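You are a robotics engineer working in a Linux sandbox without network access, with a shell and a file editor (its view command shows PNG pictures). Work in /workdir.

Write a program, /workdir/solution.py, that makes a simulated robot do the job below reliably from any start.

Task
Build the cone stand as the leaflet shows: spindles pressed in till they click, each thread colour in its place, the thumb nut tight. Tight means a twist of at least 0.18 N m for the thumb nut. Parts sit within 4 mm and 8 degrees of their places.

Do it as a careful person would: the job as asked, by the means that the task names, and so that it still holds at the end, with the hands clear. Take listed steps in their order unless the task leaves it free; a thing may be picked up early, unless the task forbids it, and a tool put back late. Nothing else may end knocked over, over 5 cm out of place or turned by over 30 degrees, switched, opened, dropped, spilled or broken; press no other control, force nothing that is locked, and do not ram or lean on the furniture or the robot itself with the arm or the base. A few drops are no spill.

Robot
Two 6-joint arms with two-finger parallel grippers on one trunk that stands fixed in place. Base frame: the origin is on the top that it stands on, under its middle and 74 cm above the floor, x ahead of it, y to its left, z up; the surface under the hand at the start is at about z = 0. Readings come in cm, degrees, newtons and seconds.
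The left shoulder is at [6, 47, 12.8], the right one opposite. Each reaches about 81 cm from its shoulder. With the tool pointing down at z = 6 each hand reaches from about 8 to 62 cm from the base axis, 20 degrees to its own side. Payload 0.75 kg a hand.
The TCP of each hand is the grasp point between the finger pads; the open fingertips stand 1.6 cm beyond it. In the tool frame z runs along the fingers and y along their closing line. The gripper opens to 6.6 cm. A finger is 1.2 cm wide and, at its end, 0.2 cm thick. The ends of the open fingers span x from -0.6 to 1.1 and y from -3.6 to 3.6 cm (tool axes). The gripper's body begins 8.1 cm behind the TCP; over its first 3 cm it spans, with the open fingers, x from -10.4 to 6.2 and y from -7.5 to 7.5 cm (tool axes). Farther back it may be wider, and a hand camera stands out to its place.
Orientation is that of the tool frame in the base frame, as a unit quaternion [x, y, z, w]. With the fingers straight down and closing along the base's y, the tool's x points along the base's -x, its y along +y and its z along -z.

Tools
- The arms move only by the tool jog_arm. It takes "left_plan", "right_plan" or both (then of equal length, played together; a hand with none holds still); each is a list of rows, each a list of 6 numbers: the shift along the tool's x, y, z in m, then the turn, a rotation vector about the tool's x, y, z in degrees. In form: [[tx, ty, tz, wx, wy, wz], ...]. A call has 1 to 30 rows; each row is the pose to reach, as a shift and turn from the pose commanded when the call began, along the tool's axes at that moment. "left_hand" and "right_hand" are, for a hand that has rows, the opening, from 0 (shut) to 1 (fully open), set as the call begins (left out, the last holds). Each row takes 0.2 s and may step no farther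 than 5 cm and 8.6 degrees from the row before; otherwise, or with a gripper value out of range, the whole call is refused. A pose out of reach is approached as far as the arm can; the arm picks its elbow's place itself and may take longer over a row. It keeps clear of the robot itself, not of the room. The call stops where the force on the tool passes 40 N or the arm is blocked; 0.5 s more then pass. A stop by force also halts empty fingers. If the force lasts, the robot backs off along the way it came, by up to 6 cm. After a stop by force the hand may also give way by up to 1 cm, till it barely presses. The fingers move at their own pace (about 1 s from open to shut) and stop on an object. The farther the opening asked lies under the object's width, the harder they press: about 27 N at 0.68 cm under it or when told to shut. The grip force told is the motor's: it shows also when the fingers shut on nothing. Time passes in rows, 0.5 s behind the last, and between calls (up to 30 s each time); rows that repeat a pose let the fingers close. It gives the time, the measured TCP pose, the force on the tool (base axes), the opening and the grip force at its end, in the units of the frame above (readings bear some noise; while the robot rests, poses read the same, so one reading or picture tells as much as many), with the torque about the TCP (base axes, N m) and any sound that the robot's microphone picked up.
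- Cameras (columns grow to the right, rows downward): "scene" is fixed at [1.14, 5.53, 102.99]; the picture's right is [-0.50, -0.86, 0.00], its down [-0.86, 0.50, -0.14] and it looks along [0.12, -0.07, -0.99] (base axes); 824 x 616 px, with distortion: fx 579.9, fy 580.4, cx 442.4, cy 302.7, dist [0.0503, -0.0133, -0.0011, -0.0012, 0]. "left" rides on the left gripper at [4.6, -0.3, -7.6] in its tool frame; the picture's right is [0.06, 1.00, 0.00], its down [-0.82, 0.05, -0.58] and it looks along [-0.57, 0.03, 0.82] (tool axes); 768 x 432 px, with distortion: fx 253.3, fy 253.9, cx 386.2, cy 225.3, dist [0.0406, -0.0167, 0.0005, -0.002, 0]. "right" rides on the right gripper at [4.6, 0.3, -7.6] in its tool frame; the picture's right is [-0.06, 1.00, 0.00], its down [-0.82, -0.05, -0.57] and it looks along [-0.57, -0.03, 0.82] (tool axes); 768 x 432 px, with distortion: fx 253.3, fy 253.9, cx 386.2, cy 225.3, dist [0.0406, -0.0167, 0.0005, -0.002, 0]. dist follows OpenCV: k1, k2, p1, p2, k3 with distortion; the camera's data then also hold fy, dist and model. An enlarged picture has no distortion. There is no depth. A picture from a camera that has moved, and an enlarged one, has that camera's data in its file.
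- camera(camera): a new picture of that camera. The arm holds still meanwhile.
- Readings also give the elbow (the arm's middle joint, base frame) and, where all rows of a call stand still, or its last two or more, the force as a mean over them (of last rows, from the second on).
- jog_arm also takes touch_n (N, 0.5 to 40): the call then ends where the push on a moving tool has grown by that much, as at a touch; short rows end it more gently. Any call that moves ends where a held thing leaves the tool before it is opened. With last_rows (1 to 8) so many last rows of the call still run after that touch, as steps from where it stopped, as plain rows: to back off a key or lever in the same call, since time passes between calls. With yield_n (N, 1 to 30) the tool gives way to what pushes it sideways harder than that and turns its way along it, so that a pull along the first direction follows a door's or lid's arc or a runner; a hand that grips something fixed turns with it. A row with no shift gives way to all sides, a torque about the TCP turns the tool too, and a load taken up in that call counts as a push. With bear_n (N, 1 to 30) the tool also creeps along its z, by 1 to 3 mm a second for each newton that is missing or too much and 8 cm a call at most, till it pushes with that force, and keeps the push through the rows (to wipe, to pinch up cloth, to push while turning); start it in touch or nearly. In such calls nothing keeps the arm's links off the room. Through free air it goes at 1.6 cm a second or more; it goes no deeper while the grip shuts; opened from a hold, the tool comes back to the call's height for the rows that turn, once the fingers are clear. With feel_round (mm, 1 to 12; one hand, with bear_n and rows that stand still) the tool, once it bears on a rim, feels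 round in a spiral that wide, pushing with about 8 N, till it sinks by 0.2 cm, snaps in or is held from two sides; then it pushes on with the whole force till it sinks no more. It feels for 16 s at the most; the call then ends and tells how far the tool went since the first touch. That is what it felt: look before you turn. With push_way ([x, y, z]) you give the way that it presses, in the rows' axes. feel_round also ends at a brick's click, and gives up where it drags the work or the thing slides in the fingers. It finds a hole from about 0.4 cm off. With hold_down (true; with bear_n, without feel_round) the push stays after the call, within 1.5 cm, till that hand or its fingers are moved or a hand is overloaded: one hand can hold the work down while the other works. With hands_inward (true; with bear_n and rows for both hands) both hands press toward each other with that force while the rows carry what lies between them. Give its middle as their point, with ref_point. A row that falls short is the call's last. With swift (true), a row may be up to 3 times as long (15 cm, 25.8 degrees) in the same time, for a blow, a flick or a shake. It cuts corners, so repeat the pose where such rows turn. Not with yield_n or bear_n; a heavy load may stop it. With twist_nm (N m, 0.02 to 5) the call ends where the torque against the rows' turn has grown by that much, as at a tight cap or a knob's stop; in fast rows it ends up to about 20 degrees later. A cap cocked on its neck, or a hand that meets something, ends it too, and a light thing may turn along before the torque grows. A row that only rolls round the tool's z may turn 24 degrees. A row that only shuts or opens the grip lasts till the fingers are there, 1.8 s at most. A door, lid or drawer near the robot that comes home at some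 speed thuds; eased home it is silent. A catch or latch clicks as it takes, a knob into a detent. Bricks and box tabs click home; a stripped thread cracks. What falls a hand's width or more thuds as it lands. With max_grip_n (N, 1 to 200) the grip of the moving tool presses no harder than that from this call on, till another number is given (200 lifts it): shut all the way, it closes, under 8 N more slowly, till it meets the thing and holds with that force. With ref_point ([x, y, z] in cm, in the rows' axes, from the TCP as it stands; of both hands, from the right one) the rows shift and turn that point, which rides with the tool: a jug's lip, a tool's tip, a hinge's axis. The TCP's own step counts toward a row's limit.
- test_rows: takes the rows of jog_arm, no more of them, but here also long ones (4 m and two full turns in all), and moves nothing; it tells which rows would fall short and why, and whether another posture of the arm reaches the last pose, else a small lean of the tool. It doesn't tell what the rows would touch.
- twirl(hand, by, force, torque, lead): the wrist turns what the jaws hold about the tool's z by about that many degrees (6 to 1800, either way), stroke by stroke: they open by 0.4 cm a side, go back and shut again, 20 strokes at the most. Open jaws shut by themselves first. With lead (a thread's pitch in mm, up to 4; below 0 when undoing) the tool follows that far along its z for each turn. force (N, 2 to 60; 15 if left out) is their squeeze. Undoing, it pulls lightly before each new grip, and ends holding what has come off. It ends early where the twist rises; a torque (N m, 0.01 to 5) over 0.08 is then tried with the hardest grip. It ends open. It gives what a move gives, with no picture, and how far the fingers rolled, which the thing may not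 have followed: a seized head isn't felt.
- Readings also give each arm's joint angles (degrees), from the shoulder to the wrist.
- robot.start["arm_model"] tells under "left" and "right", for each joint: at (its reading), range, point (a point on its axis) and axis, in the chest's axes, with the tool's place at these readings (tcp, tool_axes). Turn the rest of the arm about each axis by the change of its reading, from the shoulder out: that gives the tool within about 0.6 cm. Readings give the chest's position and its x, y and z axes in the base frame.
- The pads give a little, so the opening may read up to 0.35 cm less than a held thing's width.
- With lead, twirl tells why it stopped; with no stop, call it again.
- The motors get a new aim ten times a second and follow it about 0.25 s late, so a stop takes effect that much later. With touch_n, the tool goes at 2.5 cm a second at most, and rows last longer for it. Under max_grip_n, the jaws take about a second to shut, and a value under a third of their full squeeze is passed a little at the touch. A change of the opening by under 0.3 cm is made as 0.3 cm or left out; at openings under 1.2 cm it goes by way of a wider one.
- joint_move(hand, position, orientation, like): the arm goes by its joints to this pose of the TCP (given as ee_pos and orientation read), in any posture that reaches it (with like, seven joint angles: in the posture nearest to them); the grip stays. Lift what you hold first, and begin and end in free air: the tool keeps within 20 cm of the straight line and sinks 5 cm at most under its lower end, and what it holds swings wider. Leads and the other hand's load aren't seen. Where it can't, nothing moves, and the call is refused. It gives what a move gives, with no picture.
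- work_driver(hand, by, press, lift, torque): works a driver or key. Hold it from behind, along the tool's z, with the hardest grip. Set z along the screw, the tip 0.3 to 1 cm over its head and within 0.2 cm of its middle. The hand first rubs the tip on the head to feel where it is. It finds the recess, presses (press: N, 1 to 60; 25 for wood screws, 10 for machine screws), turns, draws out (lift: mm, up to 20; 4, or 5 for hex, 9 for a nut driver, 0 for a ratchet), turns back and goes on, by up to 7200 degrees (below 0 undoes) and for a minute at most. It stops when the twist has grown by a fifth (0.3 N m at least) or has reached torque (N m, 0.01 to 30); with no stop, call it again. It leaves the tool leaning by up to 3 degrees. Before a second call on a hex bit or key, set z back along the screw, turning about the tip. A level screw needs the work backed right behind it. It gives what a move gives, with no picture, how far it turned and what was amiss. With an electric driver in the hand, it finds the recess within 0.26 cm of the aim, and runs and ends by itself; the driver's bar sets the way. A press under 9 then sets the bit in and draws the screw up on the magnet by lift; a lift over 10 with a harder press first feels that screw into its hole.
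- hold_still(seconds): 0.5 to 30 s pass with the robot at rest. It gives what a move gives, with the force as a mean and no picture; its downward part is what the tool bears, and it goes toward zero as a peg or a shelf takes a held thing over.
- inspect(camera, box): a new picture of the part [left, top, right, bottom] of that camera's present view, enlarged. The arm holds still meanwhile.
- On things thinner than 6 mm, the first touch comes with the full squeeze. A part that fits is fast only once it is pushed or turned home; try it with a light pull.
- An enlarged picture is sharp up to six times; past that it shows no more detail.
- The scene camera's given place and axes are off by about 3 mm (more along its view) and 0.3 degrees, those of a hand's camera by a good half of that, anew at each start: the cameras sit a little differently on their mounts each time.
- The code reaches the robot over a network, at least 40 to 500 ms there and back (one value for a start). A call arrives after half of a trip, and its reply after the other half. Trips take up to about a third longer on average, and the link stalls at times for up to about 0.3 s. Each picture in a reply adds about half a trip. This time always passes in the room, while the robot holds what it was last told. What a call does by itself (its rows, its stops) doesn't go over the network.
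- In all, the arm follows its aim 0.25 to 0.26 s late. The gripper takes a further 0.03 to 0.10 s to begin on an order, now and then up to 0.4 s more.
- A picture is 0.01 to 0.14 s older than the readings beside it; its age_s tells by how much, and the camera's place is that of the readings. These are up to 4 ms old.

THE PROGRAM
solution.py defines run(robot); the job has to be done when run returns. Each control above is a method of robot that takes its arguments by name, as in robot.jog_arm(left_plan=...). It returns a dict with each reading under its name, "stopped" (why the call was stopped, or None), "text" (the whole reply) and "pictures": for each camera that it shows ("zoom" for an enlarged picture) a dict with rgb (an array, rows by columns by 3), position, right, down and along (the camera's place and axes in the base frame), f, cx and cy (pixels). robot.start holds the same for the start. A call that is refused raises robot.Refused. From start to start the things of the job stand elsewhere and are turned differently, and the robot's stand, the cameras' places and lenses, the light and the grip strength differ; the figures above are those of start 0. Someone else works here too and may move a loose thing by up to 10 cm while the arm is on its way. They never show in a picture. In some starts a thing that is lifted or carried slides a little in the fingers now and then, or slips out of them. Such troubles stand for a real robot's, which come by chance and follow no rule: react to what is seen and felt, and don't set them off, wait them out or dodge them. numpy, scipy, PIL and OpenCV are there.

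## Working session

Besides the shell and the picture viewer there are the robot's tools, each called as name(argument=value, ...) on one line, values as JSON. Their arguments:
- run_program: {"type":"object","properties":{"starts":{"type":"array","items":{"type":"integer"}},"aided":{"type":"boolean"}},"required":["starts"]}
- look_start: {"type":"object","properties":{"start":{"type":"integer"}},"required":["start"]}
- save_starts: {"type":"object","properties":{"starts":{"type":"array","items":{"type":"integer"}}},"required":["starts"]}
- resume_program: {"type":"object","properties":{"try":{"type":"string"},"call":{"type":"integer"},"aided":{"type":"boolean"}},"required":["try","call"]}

Start 0 reads:
time: 0.0
left_ee_pos: [33.35, 11.78, 25.96]
left_orientation: [0.002, 1.0, 0.008, -0.006]
left_contact_force: [-0.8, 0.6, -0.1]
left_ft_torque: [0.01, -0.02, -0.02]
left_finger_gap: 6.6
left_grasp_force: 0.1
left_joint angles: [52.2, 20.0, 0.0, 56.6, 0.0, 104.7, 51.9]
left_elbow: [15.71, 34.51, 38.99]
right_ee_pos: [35.65, -21.55, 22.21]
right_orientation: [-0.003, 1.0, -0.005, -0.008]
right_contact_force: [-0.4, 0.3, 0.0]
right_ft_torque: [0.01, 0.02, -0.04]
right_finger_gap: 6.6
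right_grasp_force: 0.0
right_joint angles: [40.5, 6.7, 0.0, 82.7, 0.2, 91.7, 40.1]
right_elbow: [13.2, -40.89, 41.88]
chest position: [-0.0, 0.01, 12.81]
chest axes: [[1.0, 0.0004, 0.0], [-0.0004, 1.0, 0.0], [0.0, 0.0, 1.0]]
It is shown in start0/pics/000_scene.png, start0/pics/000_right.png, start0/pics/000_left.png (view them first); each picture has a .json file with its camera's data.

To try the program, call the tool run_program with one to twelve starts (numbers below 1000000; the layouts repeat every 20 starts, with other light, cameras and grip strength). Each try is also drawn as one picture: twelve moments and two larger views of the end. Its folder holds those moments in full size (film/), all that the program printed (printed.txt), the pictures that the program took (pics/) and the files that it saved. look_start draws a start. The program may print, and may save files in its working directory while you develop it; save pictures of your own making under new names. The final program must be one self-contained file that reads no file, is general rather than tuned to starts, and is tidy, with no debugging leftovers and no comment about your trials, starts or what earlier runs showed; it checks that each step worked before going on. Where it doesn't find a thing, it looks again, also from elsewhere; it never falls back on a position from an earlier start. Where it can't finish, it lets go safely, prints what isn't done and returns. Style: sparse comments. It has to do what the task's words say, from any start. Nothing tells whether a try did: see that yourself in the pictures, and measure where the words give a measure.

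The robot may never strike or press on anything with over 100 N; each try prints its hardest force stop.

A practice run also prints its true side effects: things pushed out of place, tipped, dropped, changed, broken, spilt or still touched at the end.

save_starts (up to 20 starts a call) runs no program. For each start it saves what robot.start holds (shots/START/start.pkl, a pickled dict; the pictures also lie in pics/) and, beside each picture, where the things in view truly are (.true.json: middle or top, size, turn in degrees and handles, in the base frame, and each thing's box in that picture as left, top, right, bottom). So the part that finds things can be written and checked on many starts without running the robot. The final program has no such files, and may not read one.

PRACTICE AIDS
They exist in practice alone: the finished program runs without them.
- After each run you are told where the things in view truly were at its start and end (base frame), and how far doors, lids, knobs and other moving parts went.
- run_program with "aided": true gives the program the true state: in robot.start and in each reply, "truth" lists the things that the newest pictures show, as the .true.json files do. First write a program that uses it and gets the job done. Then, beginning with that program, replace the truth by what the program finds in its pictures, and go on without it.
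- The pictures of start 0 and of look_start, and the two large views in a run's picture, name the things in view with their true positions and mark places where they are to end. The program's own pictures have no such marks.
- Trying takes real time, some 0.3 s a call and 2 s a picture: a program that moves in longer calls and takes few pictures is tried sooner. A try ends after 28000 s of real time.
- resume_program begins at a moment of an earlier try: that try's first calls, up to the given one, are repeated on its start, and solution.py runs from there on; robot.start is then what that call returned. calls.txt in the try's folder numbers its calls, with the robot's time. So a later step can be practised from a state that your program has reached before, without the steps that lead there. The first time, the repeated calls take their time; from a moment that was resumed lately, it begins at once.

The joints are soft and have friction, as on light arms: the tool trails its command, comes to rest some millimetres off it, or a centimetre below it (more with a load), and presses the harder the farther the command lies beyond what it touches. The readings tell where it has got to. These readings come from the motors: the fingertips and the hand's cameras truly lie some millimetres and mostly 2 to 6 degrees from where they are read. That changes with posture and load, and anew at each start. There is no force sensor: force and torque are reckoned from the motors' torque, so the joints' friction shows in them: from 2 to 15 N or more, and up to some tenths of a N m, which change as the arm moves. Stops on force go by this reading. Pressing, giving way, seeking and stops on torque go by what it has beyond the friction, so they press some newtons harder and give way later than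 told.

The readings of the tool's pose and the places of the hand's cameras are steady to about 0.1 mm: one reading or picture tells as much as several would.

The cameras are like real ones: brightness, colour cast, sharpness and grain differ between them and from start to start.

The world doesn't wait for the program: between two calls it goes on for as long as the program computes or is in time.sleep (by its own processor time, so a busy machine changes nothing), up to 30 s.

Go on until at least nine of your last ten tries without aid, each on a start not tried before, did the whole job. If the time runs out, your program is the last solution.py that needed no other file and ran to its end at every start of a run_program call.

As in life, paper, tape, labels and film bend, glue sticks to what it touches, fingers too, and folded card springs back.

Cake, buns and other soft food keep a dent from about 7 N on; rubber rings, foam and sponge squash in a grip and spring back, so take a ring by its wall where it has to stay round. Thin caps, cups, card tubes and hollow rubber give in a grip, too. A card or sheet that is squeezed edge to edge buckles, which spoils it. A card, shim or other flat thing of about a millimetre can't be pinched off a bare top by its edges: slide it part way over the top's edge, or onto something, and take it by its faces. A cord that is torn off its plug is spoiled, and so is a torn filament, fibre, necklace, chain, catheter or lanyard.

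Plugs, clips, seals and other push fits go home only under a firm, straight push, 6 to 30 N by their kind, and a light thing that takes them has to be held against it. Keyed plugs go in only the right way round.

```bash
cd /workdir; ls -laR . | head -50; cat start0/pics/*.json; nproc; free -g; python3 -c "import cv2, numpy, scipy; print(cv2.__version__, numpy.__version__, scipy.__version__)"; pip list 2>/dev/null
```

```text
.:
total 16
drwxr-xr-x  4 agent agent 4096 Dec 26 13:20 .
drwxr-xr-x 22 root  root  4096 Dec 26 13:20 ..
drwxr-xr-x  2 agent agent 4096 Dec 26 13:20 pics
drwxr-xr-x  3 agent agent 4096 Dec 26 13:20 start0

./pics:
total 8
drwxr-xr-x 2 agent agent 4096 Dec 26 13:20 .
drwxr-xr-x 4 agent agent 4096 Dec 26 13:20 ..

./start0:
total 12
drwxr-xr-x 3 agent agent 4096 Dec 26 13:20 .
drwxr-xr-x 4 agent agent 4096 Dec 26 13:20 ..
drwxr-xr-x 2 agent agent 4096 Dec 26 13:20 pics

./start0/pics:
total 1564
drwxr-xr-x 2 agent agent   4096 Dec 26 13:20 .
drwxr-xr-x 3 agent agent   4096 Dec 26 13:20 ..
-rw-r--r-- 1 agent agent    272 Jan  1  1970 000_left.json
-rw-r--r-- 1 agent agent 392692 Jan  1  1970 000_left.png
-rw-r--r-- 1 agent agent    276 Jan  1  1970 000_right.json
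-rw-r--r-- 1 agent agent 464772 Jan  1  1970 000_right.png
-rw-r--r-- 1 agent agent    275 Jan  1  1970 000_scene.json
-rw-r--r-- 1 agent agent 718842 Jan  1  1970 000_scene.png
{"position": [28.79, 11.41, 33.53], "right": [-0.0572, 0.9981, 0.0186], "down": [0.8242, 0.0367, 0.565], "along": [0.5634, 0.0477, -0.8248], "f": 253.3, "cx": 386.2, "cy": 225.3, "fy": 253.9, "dist": [0.0406, -0.0167, 0.0005, -0.002, 0], "model": "radial", "age_s": 0.085}{"position": [31.12, -21.23, 29.86], "right": [0.0522, 0.9985, -0.0101], "down": [0.8267, -0.0376, 0.5614], "along": [0.5603, -0.0377, -0.8275], "f": 253.3, "cx": 386.2, "cy": 225.3, "fy": 253.9, "dist": [0.0406, -0.0167, 0.0005, -0.002, 0], "model": "radial", "age_s": 0.091}{"position": [1.14, 5.53, 102.99], "right": [-0.5041, -0.8636, 0.0], "down": [-0.8551, 0.4991, -0.1404], "along": [0.1212, -0.0708, -0.9901], "f": 579.9, "cx": 442.4, "cy": 302.7, "fy": 580.4, "dist": [0.0503, -0.0133, -0.0011, -0.0012, 0], "model": "radial", "age_s": 0.069}2
               total        used        free      shared  buff/cache   available
Mem:               3           0           3           0           0           3
Swap:              0           0           0
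4.12.0 2.3.5 1.16.1
```

View /workdir/start0/pics/000_scene.png

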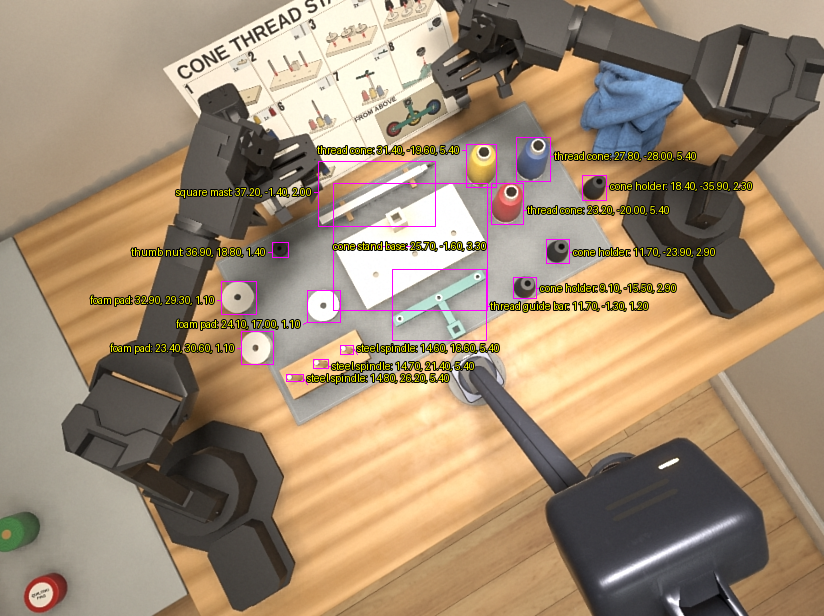

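View /workdir/start0/pics/000_right.png

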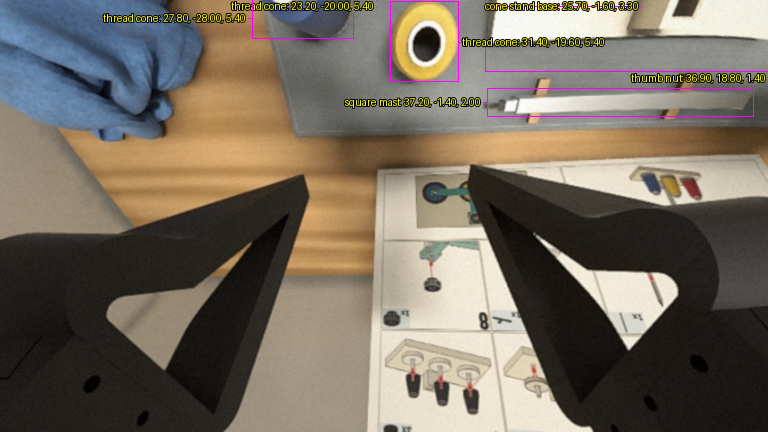

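View /workdir/start0/pics/000_left.png

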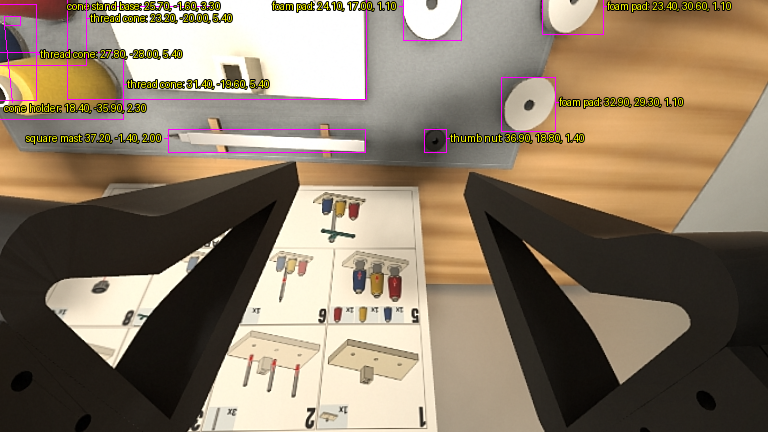

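save_starts(starts=[0,1,2,3,4,5,6,7,8,9,10,11,12,13,14,15,16,17,18,19])

```text
shots/0: start.pkl, pics/000_scene.true.json, pics/000_right.true.json, pics/000_left.true.json
shots/1: start.pkl, pics/000_scene.true.json, pics/000_right.true.json, pics/000_left.true.json
shots/2: start.pkl, pics/000_scene.true.json, pics/000_right.true.json, pics/000_left.true.json
shots/3: start.pkl, pics/000_scene.true.json, pics/000_right.true.json, pics/000_left.true.json
shots/4: start.pkl, pics/000_scene.true.json, pics/000_right.true.json, pics/000_left.true.json
shots/5: start.pkl, pics/000_scene.true.json, pics/000_right.true.json, pics/000_left.true.json
shots/6: start.pkl, pics/000_scene.true.json, pics/000_right.true.json, pics/000_left.true.json
shots/7: start.pkl, pics/000_scene.true.json, pics/000_right.true.json, pics/000_left.true.json
shots/8: start.pkl, pics/000_scene.true.json, pics/000_right.true.json, pics/000_left.true.json
shots/9: start.pkl, pics/000_scene.true.json, pics/000_right.true.json, pics/000_left.true.json
shots/10: start.pkl, pics/000_scene.true.json, pics/000_right.true.json, pics/000_left.true.json
shots/11: start.pkl, pics/000_scene.true.json, pics/000_right.true.json, pics/000_left.true.json
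shots/12: start.pkl, pics/000_scene.true.json, pics/000_right.true.json, pics/000_left.true.json
shots/13: start.pkl, pics/000_scene.true.json, pics/000_right.true.json, pics/000_left.true.json
shots/14: start.pkl, pics/000_scene.true.json, pics/000_right.true.json, pics/000_left.true.json
shots/15: start.pkl, pics/000_scene.true.json, pics/000_right.true.json, pics/000_left.true.json
shots/16: start.pkl, pics/000_scene.true.json, pics/000_right.true.json, pics/000_left.true.json
shots/17: start.pkl, pics/000_scene.true.json, pics/000_right.true.json, pics/000_left.true.json
shots/18: start.pkl, pics/000_scene.true.json, pics/000_right.true.json, pics/000_left.true.json
shots/19: start.pkl, pics/000_scene.true.json, pics/000_right.true.json, pics/000_left.true.json
```

```bash
cd /workdir; ls -la shots/0 shots/0/pics; cat shots/0/pics/000_scene.true.json; python3 -c "
import pickle
s=pickle.load(open('shots/0/start.pkl','rb'))
for k,v in s.items():
    if k=='pictures':
        for c,p in v.items(): print(c,{a:(b if a!='rgb' else b.shape) for a,b in p.items()})
    else: print(k,':',v)
"
```

```text
shots/0:
total 3448
drwxr-xr-x  3 agent agent    4096 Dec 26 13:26 .
drwxr-xr-x 22 agent agent    4096 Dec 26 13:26 ..
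drwxr-xr-x  2 agent agent    4096 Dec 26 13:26 pics
-rw-r--r--  1 agent agent 3518420 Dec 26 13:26 start.pkl

shots/0/pics:
total 1612
drwxr-xr-x 2 agent agent   4096 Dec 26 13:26 .
drwxr-xr-x 3 agent agent   4096 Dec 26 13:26 ..
-rw-r--r-- 1 agent agent    272 Jan  1  1970 000_left.json
-rw-r--r-- 1 agent agent 399120 Jan  1  1970 000_left.png
-rw-r--r-- 1 agent agent   2394 Jan  1  1970 000_left.true.json
-rw-r--r-- 1 agent agent    276 Jan  1  1970 000_right.json
-rw-r--r-- 1 agent agent 484331 Jan  1  1970 000_right.png
-rw-r--r-- 1 agent agent   2287 Jan  1  1970 000_right.true.json
-rw-r--r-- 1 agent agent    275 Jan  1  1970 000_scene.json
-rw-r--r-- 1 agent agent 725218 Jan  1  1970 000_scene.png
-rw-r--r-- 1 agent agent   2584 Jan  1  1970 000_scene.true.json
{"time_s": 0.0, "things": [{"name": "cone stand base", "centre": [25.7, -1.6, 3.3], "size": [24.0, 13.0, 5.4], "yaw": -91.0, "tilt": 0, "foot_top_z": [0.6, 6.0], "box": [333, 183, 487, 310]}, {"name": "foam pad", "centre": [23.4, 30.6, 1.1], "size": [5.6, 5.3, 1.0], "yaw": -54.0, "tilt": 12, "foot_top_z": [-0.2, 2.4], "box": [241, 331, 273, 364]}, {"name": "cone holder", "centre": [9.1, -15.5, 2.9], "size": [3.8, 3.8, 4.5], "yaw": 113.0, "tilt": 0, "foot_top_z": [0.6, 5.1], "box": [513, 277, 536, 298]}, {"name": "thread cone", "centre": [23.2, -20.0, 5.4], "size": [5.4, 5.4, 9.6], "yaw": -91.0, "tilt": 0, "foot_top_z": [0.6, 10.2], "box": [491, 183, 523, 224]}, {"name": "foam pad", "centre": [24.1, 17.0, 1.1], "size": [5.6, 5.3, 1.0], "yaw": -91.0, "tilt": 0, "foot_top_z": [0.6, 1.6], "box": [307, 290, 340, 322]}, {"name": "cone holder", "centre": [11.7, -23.9, 2.9], "size": [3.8, 3.8, 4.5], "yaw": -71.0, "tilt": 0, "foot_top_z": [0.6, 5.1], "box": [546, 239, 569, 263]}, {"name": "thread cone", "centre": [31.4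, -19.6, 5.4], "size": [5.4, 5.4, 9.6], "yaw": -63.0, "tilt": 0, "foot_top_z": [0.6, 10.2], "box": [466, 144, 496, 187]}, {"name": "foam pad", "centre": [32.9, 29.3, 1.1], "size": [5.6, 5.3, 1.0], "yaw": -104.0, "tilt": 0, "foot_top_z": [0.6, 1.6], "box": [221, 281, 256, 314]}, {"name": "cone holder", "centre": [18.4, -35.9, 2.3], "size": [3.8, 3.8, 4.5], "yaw": 8.0, "tilt": 0, "foot_top_z": [0.0, 4.5], "box": [582, 175, 606, 200]}, {"name": "thread cone", "centre": [27.8, -28.0, 5.4], "size": [5.4, 5.4, 9.6], "yaw": 156.0, "tilt": 0, "foot_top_z": [0.6, 10.2], "box": [516, 137, 550, 181]}, {"name": "square mast", "centre": [37.2, -1.4, 2.0], "size": [1.4, 1.4, 23.1], "yaw": 42.0, "tilt": 90, "foot_top_z": [1.3, 2.7], "box": [318, 161, 435, 226]}, {"name": "thread guide bar", "centre": [11.7, -1.3, 1.2], "size": [18.0, 8.6, 1.2], "yaw": 89.0, "tilt": 0, "foot_top_z": [0.6, 1.8], "box": [392, 269, 486, 340]}, {"name": "steel spindle", "centre": [14.8, 26.2, 5.4], "size": [1.0, 1.0, 8.5], "yaw": 89.0, "tilt": 0, "foot_top_z": [1.1, 9.6], "box": [286, 374, 303, 381]}, {"name": "steel spindle", "centre": [14.7, 21.4, 5.4], "size": [1.0, 1.0, 8.5], "yaw": 89.0, "tilt": 0, "foot_top_z": [1.1, 9.6], "box": [313, 359, 328, 368]}, {"name": "steel spindle", "centre": [14.6, 16.6, 5.4], "size": [1.0, 1.0, 8.5], "yaw": 89.0, "tilt": 0, "foot_top_z": [1.1, 9.6], "box": [340, 345, 353, 354]}, {"name": "thumb nut", "centre": [36.9, 18.8, 1.4], "size": [2.6, 2.6, 1.5], "yaw": 127.0, "tilt": 0, "foot_top_z": [0.6, 2.1], "box": [272, 242, 288, 257]}]}stopped : None
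text : time: 0.0
left_ee_pos: [33.35, 11.78, 25.96]
left_orientation: [0.002, 1.0, 0.008, -0.006]
left_contact_force: [-0.8, 0.6, -0.1]
left_ft_torque: [0.01, -0.02, -0.02]
left_finger_gap: 6.6
left_grasp_force: 0.1
left_joint angles: [52.2, 20.0, 0.0, 56.6, 0.0, 104.7, 51.9]
left_elbow: [15.71, 34.51, 38.99]
right_ee_pos: [35.65, -21.55, 22.21]
right_orientation: [-0.003, 1.0, -0.005, -0.008]
right_contact_force: [-0.4, 0.3, 0.0]
right_ft_torque: [0.01, 0.02, -0.04]
right_finger_gap: 6.6
right_grasp_force: 0.0
right_joint angles: [40.5, 6.7, 0.0, 82.7, 0.2, 91.7, 40.1]
right_elbow: [13.2, -40.89, 41.88]
chest position: [-0.0, 0.01, 12.81]
chest axes: [[1.0, 0.0004, 0.0], [-0.0004, 1.0, 0.0], [0.0, 0.0, 1.0]]
time : 0.0
left_ee_pos : [33.35, 11.78, 25.96]
left_orientation : [0.002, 1.0, 0.008, -0.006]
left_contact_force : [-0.8, 0.6, -0.1]
left_ft_torque : [0.01, -0.02, -0.02]
left_finger_gap : 6.6
left_grasp_force : 0.1
left_joint angles : [52.2, 20.0, 0.0, 56.6, 0.0, 104.7, 51.9]
left_elbow : [15.71, 34.51, 38.99]
right_ee_pos : [35.65, -21.55, 22.21]
right_orientation : [-0.003, 1.0, -0.005, -0.008]
right_contact_force : [-0.4, 0.3, 0.0]
right_ft_torque : [0.01, 0.02, -0.04]
right_finger_gap : 6.6
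right_grasp_force : 0.0
right_joint angles : [40.5, 6.7, 0.0, 82.7, 0.2, 91.7, 40.1]
right_elbow : [13.2, -40.89, 41.88]
chest position : [-0.0, 0.01, 12.81]
chest axes : [[1.0, 0.0004, 0.0], [-0.0004, 1.0, 0.0], [0.0, 0.0, 1.0]]
scene {'position': array([  1.14,   5.53, 102.99]), 'right': array([-0.5041, -0.8636,  0.    ]), 'down': array([-0.8551,  0.4991, -0.1404]), 'along': array([ 0.1212, -0.0708, -0.9901]), 'f': 579.9, 'cx': 442.4, 'cy': 302.7, 'fy': 580.4, 'dist': array([ 0.0503, -0.0133, -0.0011, -0.0012,  0.    ]), 'model': 'radial', 'age_s': 0.069, 'rgb': (616, 824, 3)}
right {'position': array([ 31.12, -21.23,  29.86]), 'right': array([ 0.0522,  0.9985, -0.0101]), 'down': array([ 0.8267, -0.0376,  0.5614]), 'along': array([ 0.5603, -0.0377, -0.8275]), 'f': 253.3, 'cx': 386.2, 'cy': 225.3, 'fy': 253.9, 'dist': array([ 0.0406, -0.0167,  0.0005, -0.002 ,  0.    ]), 'model': 'radial', 'age_s': 0.091, 'rgb': (432, 768, 3)}
left {'position': array([28.79, 11.41, 33.53]), 'right': array([-0.0572,  0.9981,  0.0186]), 'down': array([0.8242, 0.0367, 0.565 ]), 'along': array([ 0.5634,  0.0477, -0.8248]), 'f': 253.3, 'cx': 386.2, 'cy': 225.3, 'fy': 253.9, 'dist': array([ 0.0406, -0.0167,  0.0005, -0.002 ,  0.    ]), 'model': 'radial', 'age_s': 0.085, 'rgb': (432, 768, 3)}
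arm_model : {'left': {'at': [52.19, 19.99, 0.0, 56.58, -0.02, 104.65, 51.94], 'range': [[-175.0, 175.0], [-104.0, 70.0], [0.0, 0.0], [2.0, 178.0], [-175.0, 175.0], [-105.0, 126.0], [-175.0, 175.0]], 'point': [[6.0, 47.0, -4.8], [6.0, 47.0, 0.0], [6.0, 47.0, 0.0], [15.72, 34.47, 26.16], [27.64, 19.11, 30.8], [33.61, 11.42, 33.13], [33.47, 11.6, 22.66]], 'axis': [[0.0, 0.0, -1.0], [0.7901, 0.613, 0.0], [0.0, 0.0, 0.0], [0.7901, 0.613, 0.0], [-0.5963, 0.7685, -0.2323], [0.79, 0.6131, 0.0003], [0.0128, -0.0171, 0.9998]], 'slides': [False, False, False, False, False, False, False], 'tcp': [33.36, 11.76, 13.16], 'tool_axes': [[-0.9999, 0.0035, 0.0121], [0.0037, 0.9998, 0.017], [-0.012, 0.0171, -0.9998]]}, 'right': {'at': [40.51, 6.74, 0.0, 82.73, 0.21, 91.65, 40.1], 'range': [[-175.0, 175.0], [-104.0, 70.0], [0.0, 0.0], [2.0, 178.0], [-175.0, 175.0], [-105.0, 126.0], [-175.0, 175.0]], 'point': [[6.0, -47.0, -4.8], [6.0, -47.0, 0.0], [6.0, -47.0, 0.0], [13.17, -40.87, 29.1], [28.38, -27.88, 29.28], [35.98, -21.39, 29.38], [35.8, -21.49, 18.9]], 'axis': [[0.0, 0.0, 1.0], [-0.6496, 0.7603, 0.0], [0.0, 0.0, 0.0], [-0.6496, 0.7603, 0.0], [0.7603, 0.6496, 0.0093], [-0.6496, 0.7603, 0.0037], [-0.0173, -0.0099, -0.9998]], 'slides': [False, False, False, False, False, False, False], 'tcp': [35.64, -21.58, 9.41], 'tool_axes': [[-0.9998, -0.0063, 0.0166], [-0.0065, 0.9999, -0.0097], [-0.0165, -0.0098, -0.9998]]}}
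```

View /workdir/shots/0/pics/000_scene.png

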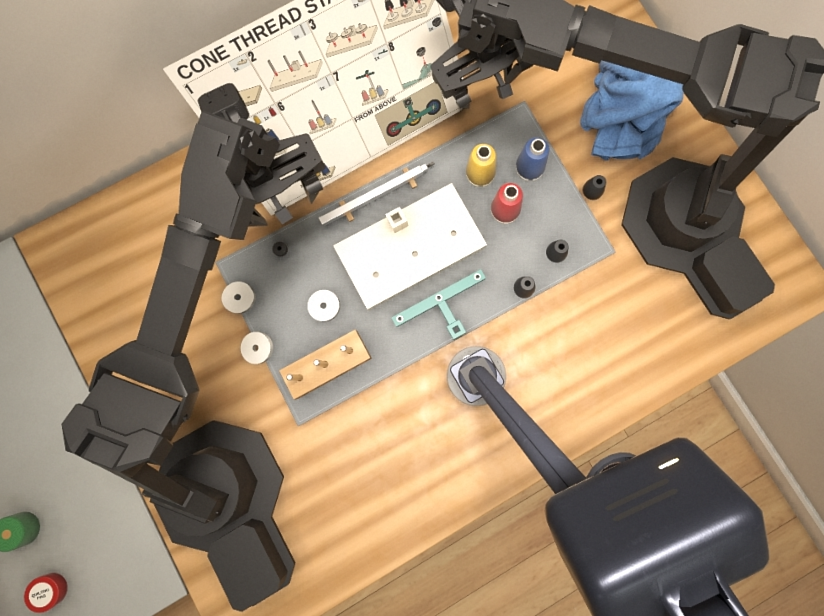

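```bash
cd /workdir; mkdir -p view; python3 -c "
import cv2,numpy as np
for g in range(5):
    ims=[cv2.imread(f'shots/{i}/pics/000_scene.png') for i in range(4*g,4*g+4)]
    print([i.shape for i in ims])
    ims=[cv2.resize(i,(824,616)) for i in ims]
    cv2.imwrite(f'view/m{g}.png',np.vstack([np.hstack(ims[:2]),np.hstack(ims[2:])]))
"
python3 -c "
import json
for i in range(20):
    t=json.load(open(f'/workdir/shots/{i}/pics/000_scene.true.json'))['things']
    print(i,json.load(open(f'/workdir/shots/{i}/pics/000_scene.json'))['position'])
    import collections
    d=collections.defaultdict(list)
    for x in t: d[x['name']].append(x)
    for k in sorted(d): print('   ',k,d[k][0]['size'],[(x['centre'],x['yaw'] if k in('cone stand base','thread guide bar','square mast') else '',x['tilt']) for x in d[k]])
" | sed "s/'', //g" | head -90
```

```text
[(616, 824, 3), (616, 824, 3), (616, 824, 3), (616, 824, 3)]
[(616, 824, 3), (616, 824, 3), (616, 824, 3), (616, 824, 3)]
[(616, 824, 3), (616, 824, 3), (616, 824, 3), (616, 824, 3)]
[(616, 824, 3), (616, 824, 3), (616, 824, 3), (616, 824, 3)]
[(616, 824, 3), (616, 824, 3), (616, 824, 3), (616, 824, 3)]
0 [1.14, 5.53, 102.99]
    cone holder [3.8, 3.8, 4.5] [([9.1, -15.5, 2.9], 0), ([11.7, -23.9, 2.9], 0), ([18.4, -35.9, 2.3], 0)]
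    cone stand base [24.0, 13.0, 5.4] [([25.7, -1.6, 3.3], -91.0, 0)]
    foam pad [5.6, 5.3, 1.0] [([23.4, 30.6, 1.1], 12), ([24.1, 17.0, 1.1], 0), ([32.9, 29.3, 1.1], 0)]
    square mast [1.4, 1.4, 23.1] [([37.2, -1.4, 2.0], 42.0, 90)]
    steel spindle [1.0, 1.0, 8.5] [([14.8, 26.2, 5.4], 0), ([14.7, 21.4, 5.4], 0), ([14.6, 16.6, 5.4], 0)]
    thread cone [5.4, 5.4, 9.6] [([23.2, -20.0, 5.4], 0), ([31.4, -19.6, 5.4], 0), ([27.8, -28.0, 5.4], 0)]
    thread guide bar [18.0, 8.6, 1.2] [([11.7, -1.3, 1.2], 89.0, 0)]
    thumb nut [2.6, 2.6, 1.5] [([36.9, 18.8, 1.4], 0)]
1 [3.92, 7.38, 101.26]
    cone holder [3.8, 3.8, 4.5] [([20.8, -33.1, 2.9], 0), ([11.6, -23.2, 2.7], 14), ([13.4, -29.4, 2.9], 0)]
    cone stand base [24.0, 13.0, 5.4] [([31.2, -7.2, 3.3], -90.0, 0)]
    foam pad [5.6, 5.3, 1.0] [([29.7, 18.5, 1.1], 0), ([29.2, 11.3, 1.1], 0), ([40.8, 16.1, 1.1], 0)]
    square mast [1.4, 1.4, 23.1] [([42.7, -6.8, 2.0], 45.0, 90)]
    steel spindle [1.0, 1.0, 8.5] [([19.7, 20.3, 5.4], 0), ([19.7, 15.5, 5.4], 0), ([19.7, 10.7, 5.4], 0)]
    thread cone [5.4, 5.4, 9.6] [([29.2, -25.7, 5.4], 0), ([37.1, -24.2, 5.4], 0), ([32.6, -37.3, 5.4], 0)]
    thread guide bar [18.0, 8.6, 1.2] [([17.2, -7.2, 1.2], 90.0, 0)]
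    thumb nut [2.6, 2.6, 1.5] [([38.6, 8.4, 1.4], 0)]
2 [-8.24, -23.15, 100.14]
    cone holder [3.8, 3.8, 4.5] [([10.5, -32.3, 2.9], 0), ([5.2, -24.6, 2.6], 12), ([10.5, -16.2, 2.9], 0)]
    cone stand base [24.0, 13.0, 5.4] [([24.8, -2.3, 3.3], -89.0, 0)]
    foam pad [5.6, 5.3, 1.0] [([40.1, 26.4, 0.9], 9), ([22.6, 16.2, 1.1], 0), ([30.2, 28.5, 1.1], 0)]
    square mast [1.4, 1.4, 23.1] [([36.3, -1.7, 2.0], 38.0, 90)]
    steel spindle [1.0, 1.0, 8.5] [([13.0, 25.1, 5.4], 0), ([13.0, 20.3, 5.4], 0), ([13.1, 15.5, 5.4], 0)]
    thread cone [5.4, 5.4, 9.6] [([23.1, -20.8, 5.4], 0), ([33.1, -23.6, 5.4], 0), ([27.8, -33.7, 5.4], 0)]
    thread guide bar [18.0, 8.6, 1.2] [([10.8, -2.4, 1.2], 91.0, 0)]
    thumb nut [2.6, 2.6, 1.5] [([36.3, 14.2, 1.4], 0)]
3 [3.39, -4.14, 103.45]
    cone holder [3.8, 3.8, 4.5] [([28.5, -27.3, 2.9], 0), ([11.8, -33.6, 2.3], 0), ([31.7, -33.8, 2.9], 0)]
    cone stand base [24.0, 13.0, 5.4] [([36.2, -2.2, 3.3], -90.0, 0)]
    foam pad [5.6, 5.3, 1.0] [([35.9, 26.8, 1.1], 0), ([34.9, 17.4, 1.1], 0), ([44.5, 31.8, 0.8], 7)]
    square mast [1.4, 1.4, 23.1] [([47.7, -1.8, 2.0], 39.0, 90)]
    steel spindle [1.0, 1.0, 8.5] [([24.7, 25.3, 5.4], 0), ([24.7, 20.5, 5.4], 0), ([24.7, 15.7, 5.4], 0)]
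    thread cone [5.4, 5.4, 9.6] [([32.0, -19.3, 5.4], 0), ([38.9, -20.8, 5.4], 0), ([41.2, -31.6, 5.4], 0)]
    thread guide bar [18.0, 8.6, 1.2] [([22.2, -2.2, 1.2], 90.0, 0)]
    thumb nut [2.6, 2.6, 1.5] [([43.2, 16.3, 1.4], 0)]
4 [8.19, 14.84, 101.42]
    cone holder [3.8, 3.8, 4.5] [([15.1, -16.8, 2.6], 13), ([23.4, -10.8, 2.9], 0), ([24.3, -27.1, 2.9], 0)]
    cone stand base [24.0, 13.0, 5.4] [([35.2, 2.1, 3.3], -91.0, 0)]
    foam pad [5.6, 5.3, 1.0] [([32.3, 30.7, 1.1], 0), ([34.9, 20.0, 1.1], 0), ([45.5, 29.3, 1.1], 0)]
    square mast [1.4, 1.4, 23.1] [([46.7, 2.5, 2.0], 31.0, 90)]
    steel spindle [1.0, 1.0, 8.5] [([24.0, 29.8, 5.4], 0), ([23.9, 25.0, 5.4], 0), ([23.9, 20.2, 5.4], 0)]
    thread cone [5.4, 5.4, 9.6] [([32.6, -15.3, 5.4], 0), ([42.9, -19.5, 5.4], 0), ([45.5, -26.8, 5.4], 0)]
    thread guide bar [18.0, 8.6, 1.2] [([21.2, 2.3, 1.2], 89.0, 0)]
    thumb nut [2.6, 2.6, 1.5] [([45.2, 21.4, 1.4], 0)]
5 [-3.83, 9.99, 102.51]
    cone holder [3.8, 3.8, 4.5] [([9.5, -19.3, 2.9], 0), ([11.9, -26.8, 2.9], 0), ([14.7, -33.7, 2.5], 10)]
    cone stand base [24.0, 13.0, 5.4] [([25.6, 0.3, 3.3], -90.0, 0)]
    foam pad [5.6, 5.3, 1.0] [([23.5, 27.8, 1.1], 0), ([22.2, 18.8, 1.1], 0), ([32.4, 23.9, 1.1], 0)]
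    square mast [1.4, 1.4, 23.1] [([37.1, 0.8, 2.0], 30.0, 90)]
    steel spindle [1.0, 1.0, 8.5] [([14.0, 27.8, 5.4], 0), ([14.0, 23.0, 5.4], 0), ([14.1, 18.2, 5.4], 0)]
    thread cone [5.4, 5.4, 9.6] [([23.7, -18.2, 5.4], 0), ([34.6, -18.6, 5.4], 0), ([38.4, -30.2, 5.4], 0)]
    thread guide bar [18.0, 8.6, 1.2] [([11.6, 0.3, 1.2], 90.0, 0)]
    thumb nut [2.6, 2.6, 1.5] [([35.8, 15.6, 1.4], 0)]
6 [-3.31, -10.31, 100.44]
    cone holder [3.8, 3.8, 4.5] [([13.8, -14.6, 2.9], 0), ([3.6, -14.0, 2.3], 0), ([8.2, -28.1, 2.9], 0)]
    cone stand base [24.0, 13.0, 5.4] [([26.2, -2.2, 3.3], -90.0, 0)]
    foam pad [5.6, 5.3, 1.0] [([28.6, 30.8, 1.0], 9), ([31.8, 18.2, 1.1], 0), ([40.8, 23.8, 1.1], 13)]
    square mast [1.4, 1.4, 23.1] [([37.7, -1.7, 2.0], 38.0, 90)]
    steel spindle [1.0, 1.0, 8.5] [([14.7, 25.3, 5.4], 0), ([14.7, 20.5, 5.4], 0), ([14.7, 15.7, 5.4], 0)]
    thread cone [5.4, 5.4, 9.6] [([25.2, -22.0, 5.4], 0), ([37.4, -19.4, 5.4], 0), ([24.4, -31.9, 5.4], 0)]
    thread guide bar [18.0, 8.6, 1.2] [([12.2, -2.2, 1.2], 90.0, 0)]
    thumb nut [2.6, 2.6, 1.5] [([38.8, 14.5, 1.4], 0)]
7 [-5.44, 3.42, 103.24]
    cone holder [3.8, 3.8, 4.5] [([6.1, -22.2, 2.6], 13), ([13.4, -21.3, 2.9], 0), ([11.0, -32.1, 2.9], 0)]
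    cone stand base [24.0, 13.0, 5.4] [([25.7, -2.4, 3.3], -89.0, 0)]
    foam pad [5.6, 5.3, 1.0] [([24.4, 26.1, 1.1], 0), ([23.4, 16.0, 1.1], 0), ([37.8, 24.9, 1.1], 0)]
    square mast [1.4, 1.4, 23.1] [([37.2, -1.8, 2.0], 45.0, 90)]
    steel spindle [1.0, 1.0, 8.5] [([13.7, 24.9, 5.4], 0), ([13.8, 20.1, 5.4], 0), ([13.9, 15.3, 5.4], 0)]
    thread cone [5.4, 5.4, 9.6] [([27.2, -19.6, 5.4], 0), ([34.0, -23.8, 5.4], 0), ([25.5, -35.8, 5.2], 11)]
    thread guide bar [18.0, 8.6, 1.2] [([11.7, -2.7, 1.2], 91.0, 0)]
    thumb nut [2.6, 2.6, 1.5] [([35.5, 13.4, 1.4], 0)]
8 [-26.52, 21.07, 132.27]
    cone holder [3.8, 3.8, 4.5] [([15.4, -15.6, 2.9], 0), ([9.4, -30.2, 2.9], 0), ([19.9, -28.2, 2.9], 0)]
    cone stand base [24.0, 13.0, 5.4] [([26.4, -2.3, 3.3], -90.0, 0)]
    foam pad [5.6, 5.3, 1.0] [([22.9, 31.3, 0.9], 8), ([25.9, 15.4, 1.1], 0), ([34.1, 31.3, 0.9], 8)]
    square mast [1.4, 1.4, 23.1] [([37.9, -1.9, 2.0], 34.0, 90)]
    steel spindle [1.0, 1.0, 8.5] [([14.8, 25.1, 5.4], 0), ([14.8, 20.3, 5.4], 0), ([14.8, 15.5, 5.4], 0)]
    thread cone [5.4, 5.4, 9.6] [([24.4, -20.9, 5.4], 0), ([32.7, -20.1, 5.4], 0), ([36.1, -31.6, 5.4], 0)]
    thread guide bar [18.0, 8.6, 1.2] [([12.4, -2.4, 1.2], 90.0, 0)]
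    thumb nut [2.6, 2.6, 1.5] [([34.5, 20.1, 1.4], 0)]
9 [-12.59, -2.95, 100.73]
    cone holder [3.8, 3.8, 4.5] [([13.7, -35.2, 2.7], 15), ([8.5, -16.4, 2.9], 0), ([10.9, -26.5, 2.9], 0)]
    cone stand base [24.0, 13.0, 5.4] [([26.2, -2.2, 3.3], -90.0, 0)]
    foam pad [5.6, 5.3, 1.0] [([23.3, 30.5, 1.0], 10), ([26.7, 20.3, 1.1], 0), ([41.4, 25.4, 1.0], 10)]
    square mast [1.4, 1.4, 23.1] [([37.7, -1.7, 2.0], 28.0, 90)]
    steel spindle [1.0, 1.0, 8.5] [([14.7, 25.3, 5.4], 0), ([14.7, 20.5, 5.4], 0), ([14.7, 15.7, 5.4], 0)]
    thread cone [5.4, 5.4, 9.6] [([24.9, -21.9, 5.4], 0), ([36.1, -24.5, 5.4], 0), ([38.0, -32.2, 5.4], 0)]
    thread guide bar [18.0, 8.6, 1.2] [([12.2, -2.2, 1.2], 90.0, 0)]
    thumb nut [2.6, 2.6, 1.5] [([38.6, 17.3, 1.4], 0)]
```

View /workdir/view/m0.png

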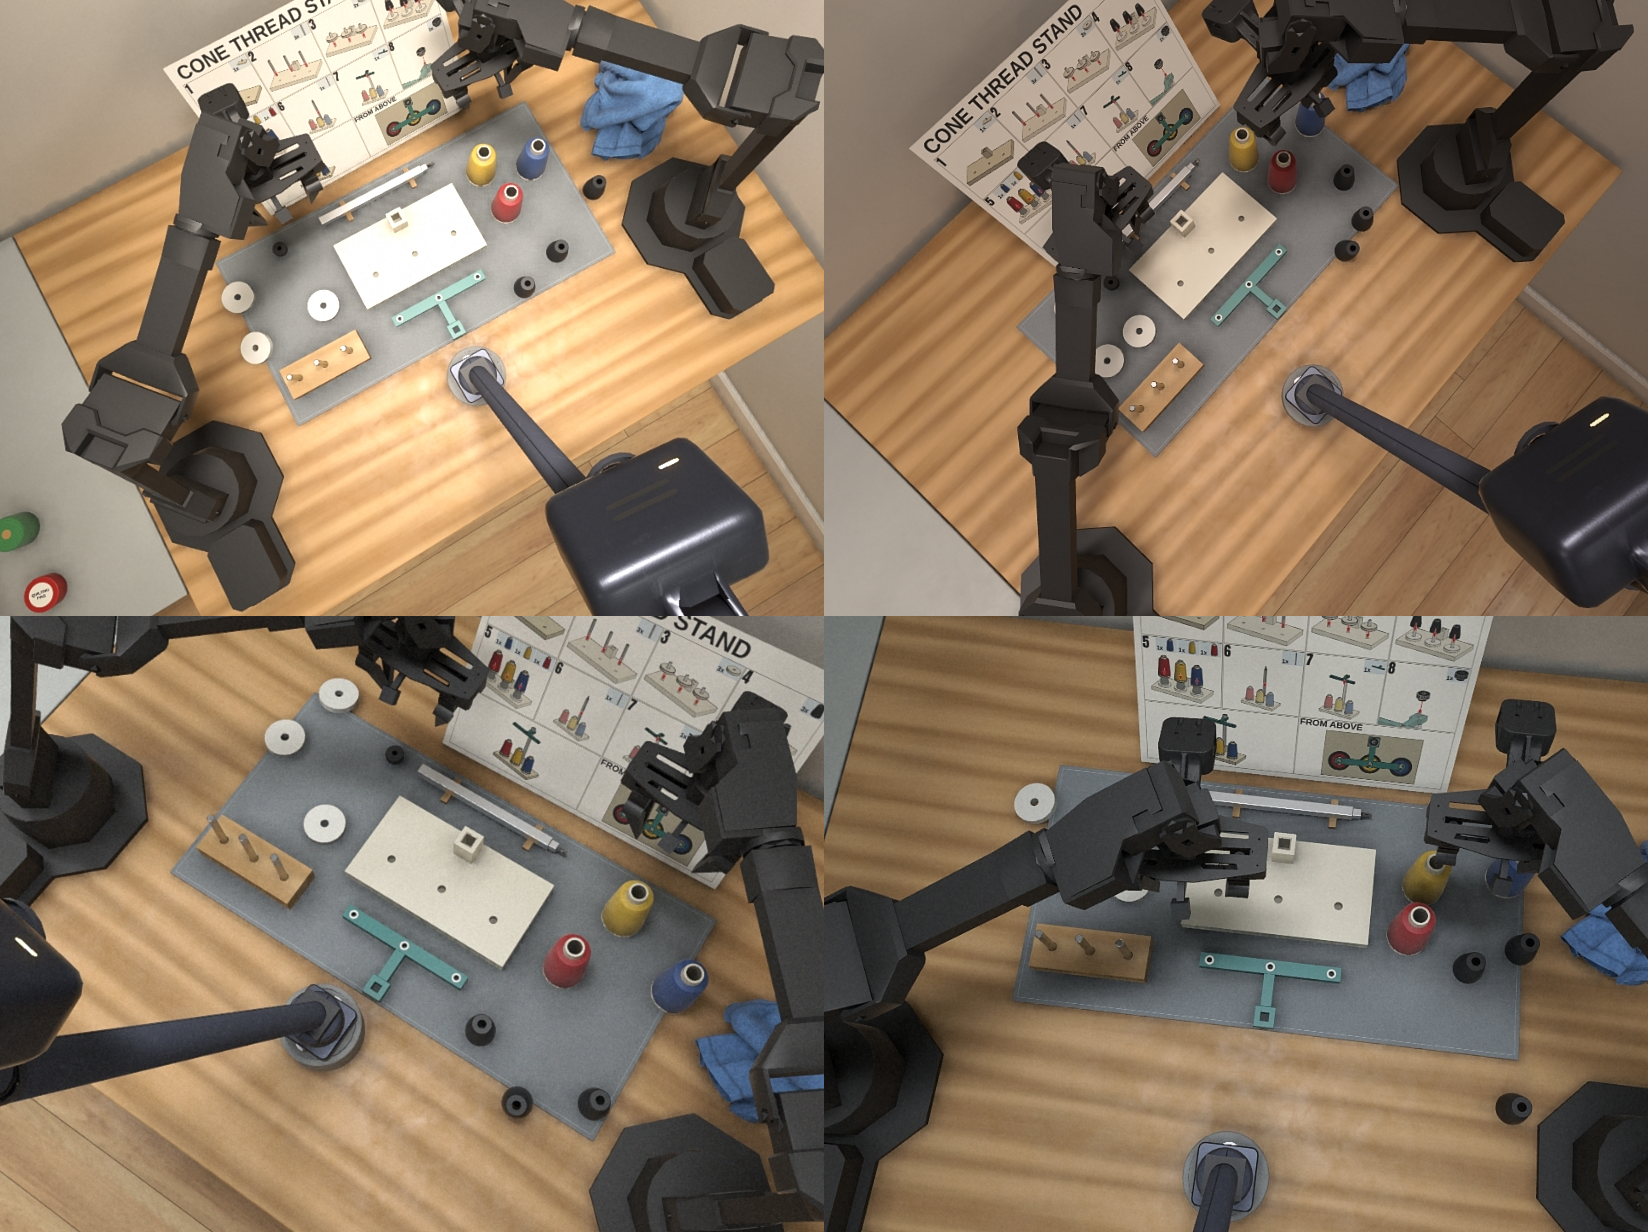

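View /workdir/view/m2.png

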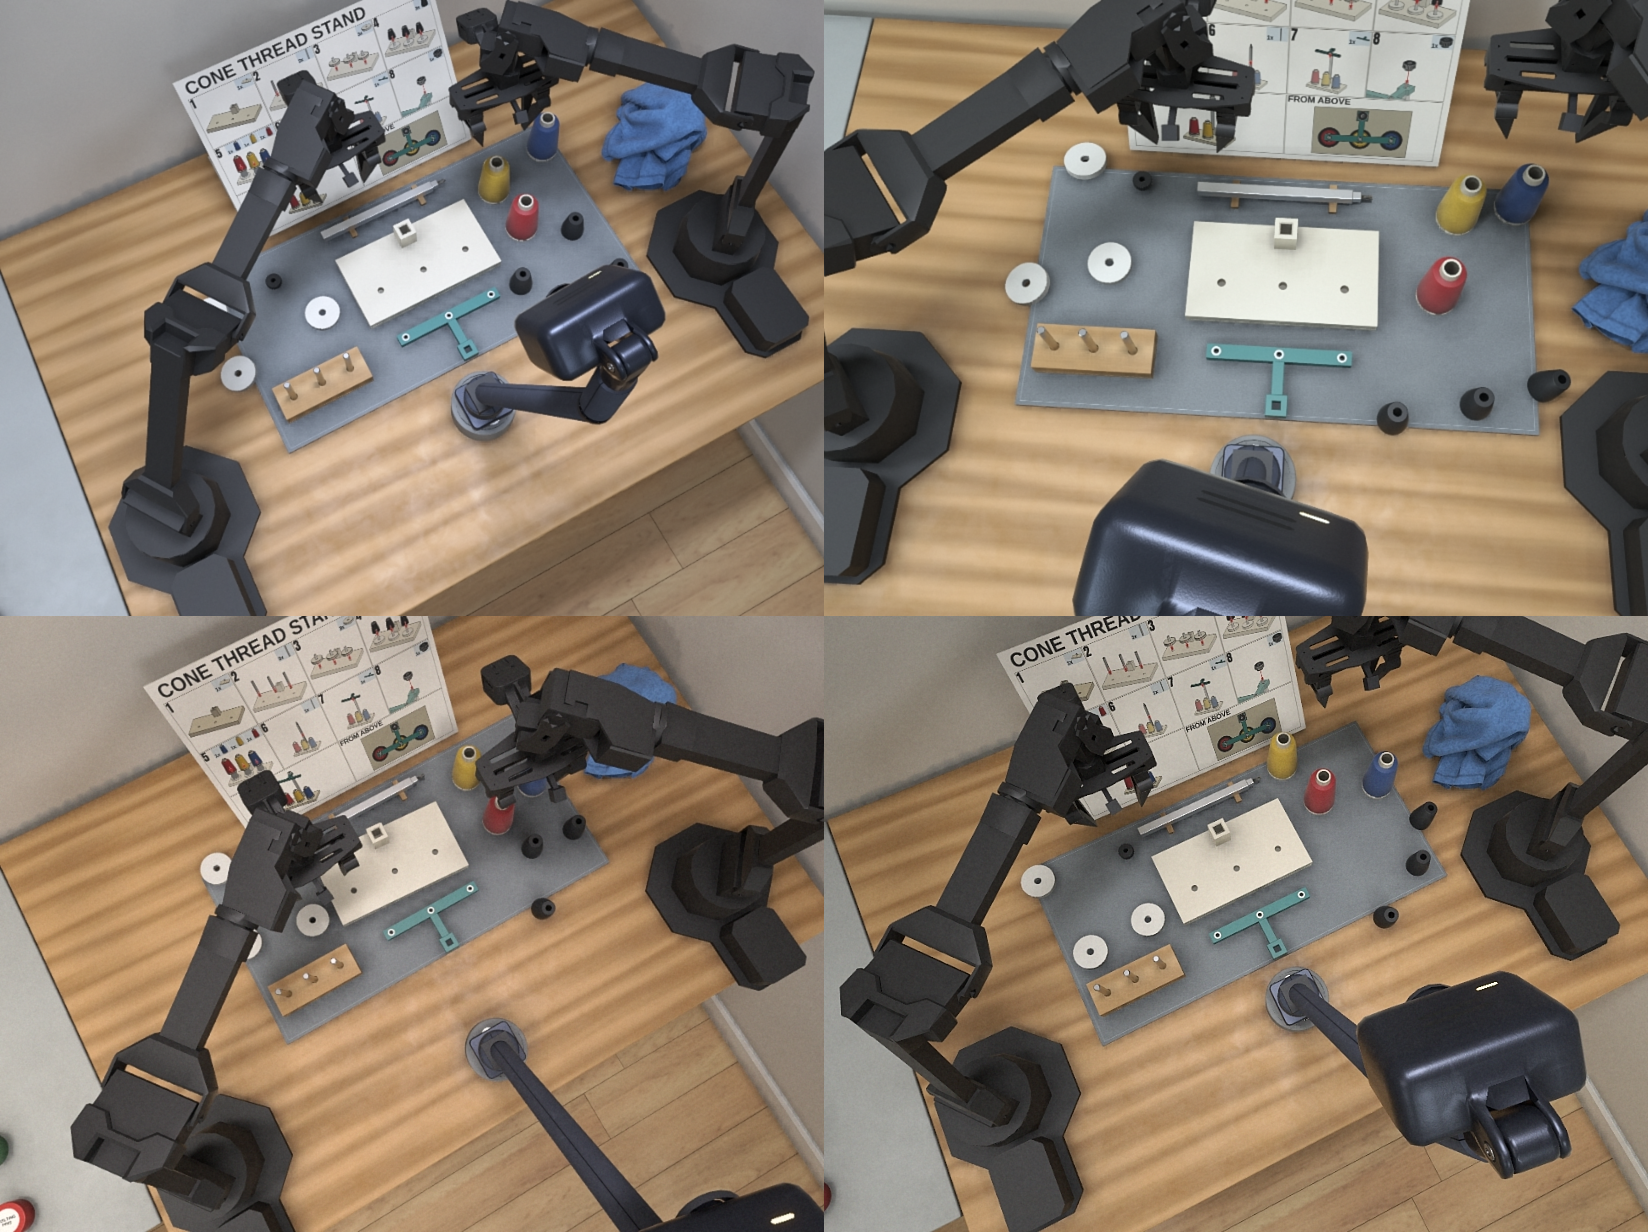

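```bash
cd /workdir; python3 -c "
import json,collections
for i in range(10,20):
    t=json.load(open(f'/workdir/shots/{i}/pics/000_scene.true.json'))['things']
    c=json.load(open(f'/workdir/shots/{i}/pics/000_scene.json'))
    print(i,c['position'],c['f'])
    d=collections.defaultdict(list)
    for x in t: d[x['name']].append(x)
    print('   ',' | '.join(k[:9]+' '+' '.join('%g,%g'%tuple(x['centre'][:2])+('t%d'%x['tilt'] if x['tilt'] else '') for x in d[k]) for k in sorted(d)))
"
```

```text
10 [7.05, 6.15, 102.28] 592.0
    cone hold 26.7,-23.4 16.1,-19.3t11 26,-31.6 | cone stan 36.4,-0.2 | foam pad 50.5,26.5 34.2,16.3 36.3,28.1 | square ma 47.7,-1.7t90 | steel spi 24.7,25.3 24.7,20.5 24.7,15.7 | thread co 34.2,-20.7 44.1,-20.1 37.2,-29.7 | thread gu 22.2,-2.2 | thumb nut 49.7,14.4
11 [-8.37, 9.37, 102.92] 623.7
    cone hold 11.7,-29 5.7,-19.7t10 18.8,-33.9t14 | cone stan 25.9,-0.7 | foam pad 21.8,26.9 22.8,16.3 36.9,30.2 | square ma 37.4,0t90 | steel spi 14,26.7 14.1,21.9 14.2,17.1 | thread co 29.7,-19.2 38.4,-16.3 27.9,-29.8 | thread gu 11.9,-0.9 | thumb nut 35.3,14.9
12 [9.43, 16.77, 102.56] 520.7
    cone hold 16.9,-25.5 24.4,-27.4 17.5,-35.9 | cone stan 34.5,-0.5 | foam pad 35.7,30.7 35,20.3 50.8,26.6t7 | square ma 46,0.2t90 | steel spi 22.3,26.7 22.5,21.9 22.6,17.1 | thread co 33,-19.1 46.6,-21.2 40.4,-31.6 | thread gu 20.5,-0.9 | thumb nut 47.2,17.4
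13 [-12.22, 49.86, 84.18] 695.8
    cone hold 1.8,-14.9 14.2,-20.1 5.9,-26.4t10 | cone stan 26.2,-2.2 | foam pad 24.1,30.6t10 24.2,16.3 38.1,30.2t11 | square ma 37.7,-1.7t90 | steel spi 14.7,25.3 14.7,20.5 14.7,15.7 | thread co 24.2,-20.7 32.3,-23.8 28.7,-33.2 | thread gu 12.2,-2.2 | thumb nut 31.7,19.4
14 [-22.11, 57.69, 74.3] 785.7
    cone hold 13.5,-17.5 19.3,-16.4 15.9,-30.2t12 | cone stan 30.4,3.8 | foam pad 31.6,30.2 27.7,22.2 40.4,36.8t10 | square ma 41.9,4.6t90 | steel spi 17.9,30.9 18.1,26.1 18.3,21.3 | thread co 29,-14.8 42.1,-14.1 38.7,-29.4t11 | thread gu 16.4,3.3 | thumb nut 36.3,19.5
15 [-17.38, -40.73, 86.42] 852.4
    cone hold 18.7,-26.4 15.5,-12.4 6.7,-15.3t15 | cone stan 26.2,2.8 | foam pad 24.2,33 28.3,20.4 36.4,33.2 | square ma 37.7,3.3t90 | steel spi 14.7,30.3 14.7,25.5 14.7,20.7 | thread co 26.6,-16.7 36.4,-19.6 28.4,-28.5 | thread gu 12.2,2.8 | thumb nut 36.4,24.3
16 [-0.78, -6.23, 107.0] 778.0
    cone hold 9.3,-18.7 9.3,-25.6 17.9,-35.1t16 | cone stan 26.2,-2.2 | foam pad 22.5,27.2 26.2,16.2 39.4,31.8t7 | square ma 37.7,-1.8t90 | steel spi 14.7,25.3 14.7,20.5 14.7,15.7 | thread co 18.3,-22.5 37.2,-19 32.3,-33.8 | thread gu 12.2,-2.2 | thumb nut 32.1,12.6
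17 [3.86, 22.29, 101.08] 607.4
    cone hold 8.1,-14.9 17.8,-11.9 16,-30.6t13 | cone stan 33.7,2.6 | foam pad 27.8,33 29.9,23.2 38.9,33 | square ma 42.7,3.2t90 | steel spi 19.7,30.3 19.7,25.5 19.7,20.7 | thread co 30.8,-14.8 41.3,-18.9 33.2,-28.5 | thread gu 17.2,2.8 | thumb nut 36.5,18.7
18 [-9.29, -0.14, 101.99] 740.6
    cone hold -2.9,-9.7 20.5,-31.7 4.1,-24.2 | cone stan 26.2,-2.2 | foam pad 31,31.7t7 25.5,17.1 39.8,29.4 | square ma 37.7,-1.7t90 | steel spi 14.7,25.3 14.7,20.5 14.7,15.7 | thread co 26.5,-23.3 37.4,-21.2 30,-32.4 | thread gu 12.2,-2.2 | thumb nut 35.6,17.3
19 [-7.77, 31.51, 129.99] 861.2
    cone hold 16,-22.2 23.5,-26.6 16.7,-32.9 | cone stan 33.2,-2.7 | foam pad 46.4,24.3t10 29.2,16.3 35.5,29.9t13 | square ma 42.7,-1.8t90 | steel spi 19.7,25.3 19.7,20.5 19.7,15.7 | thread co 32.1,-19.7 43.1,-21.1 30.5,-32.6 | thread gu 17.2,-2.2 | thumb nut 35.8,13.5
```

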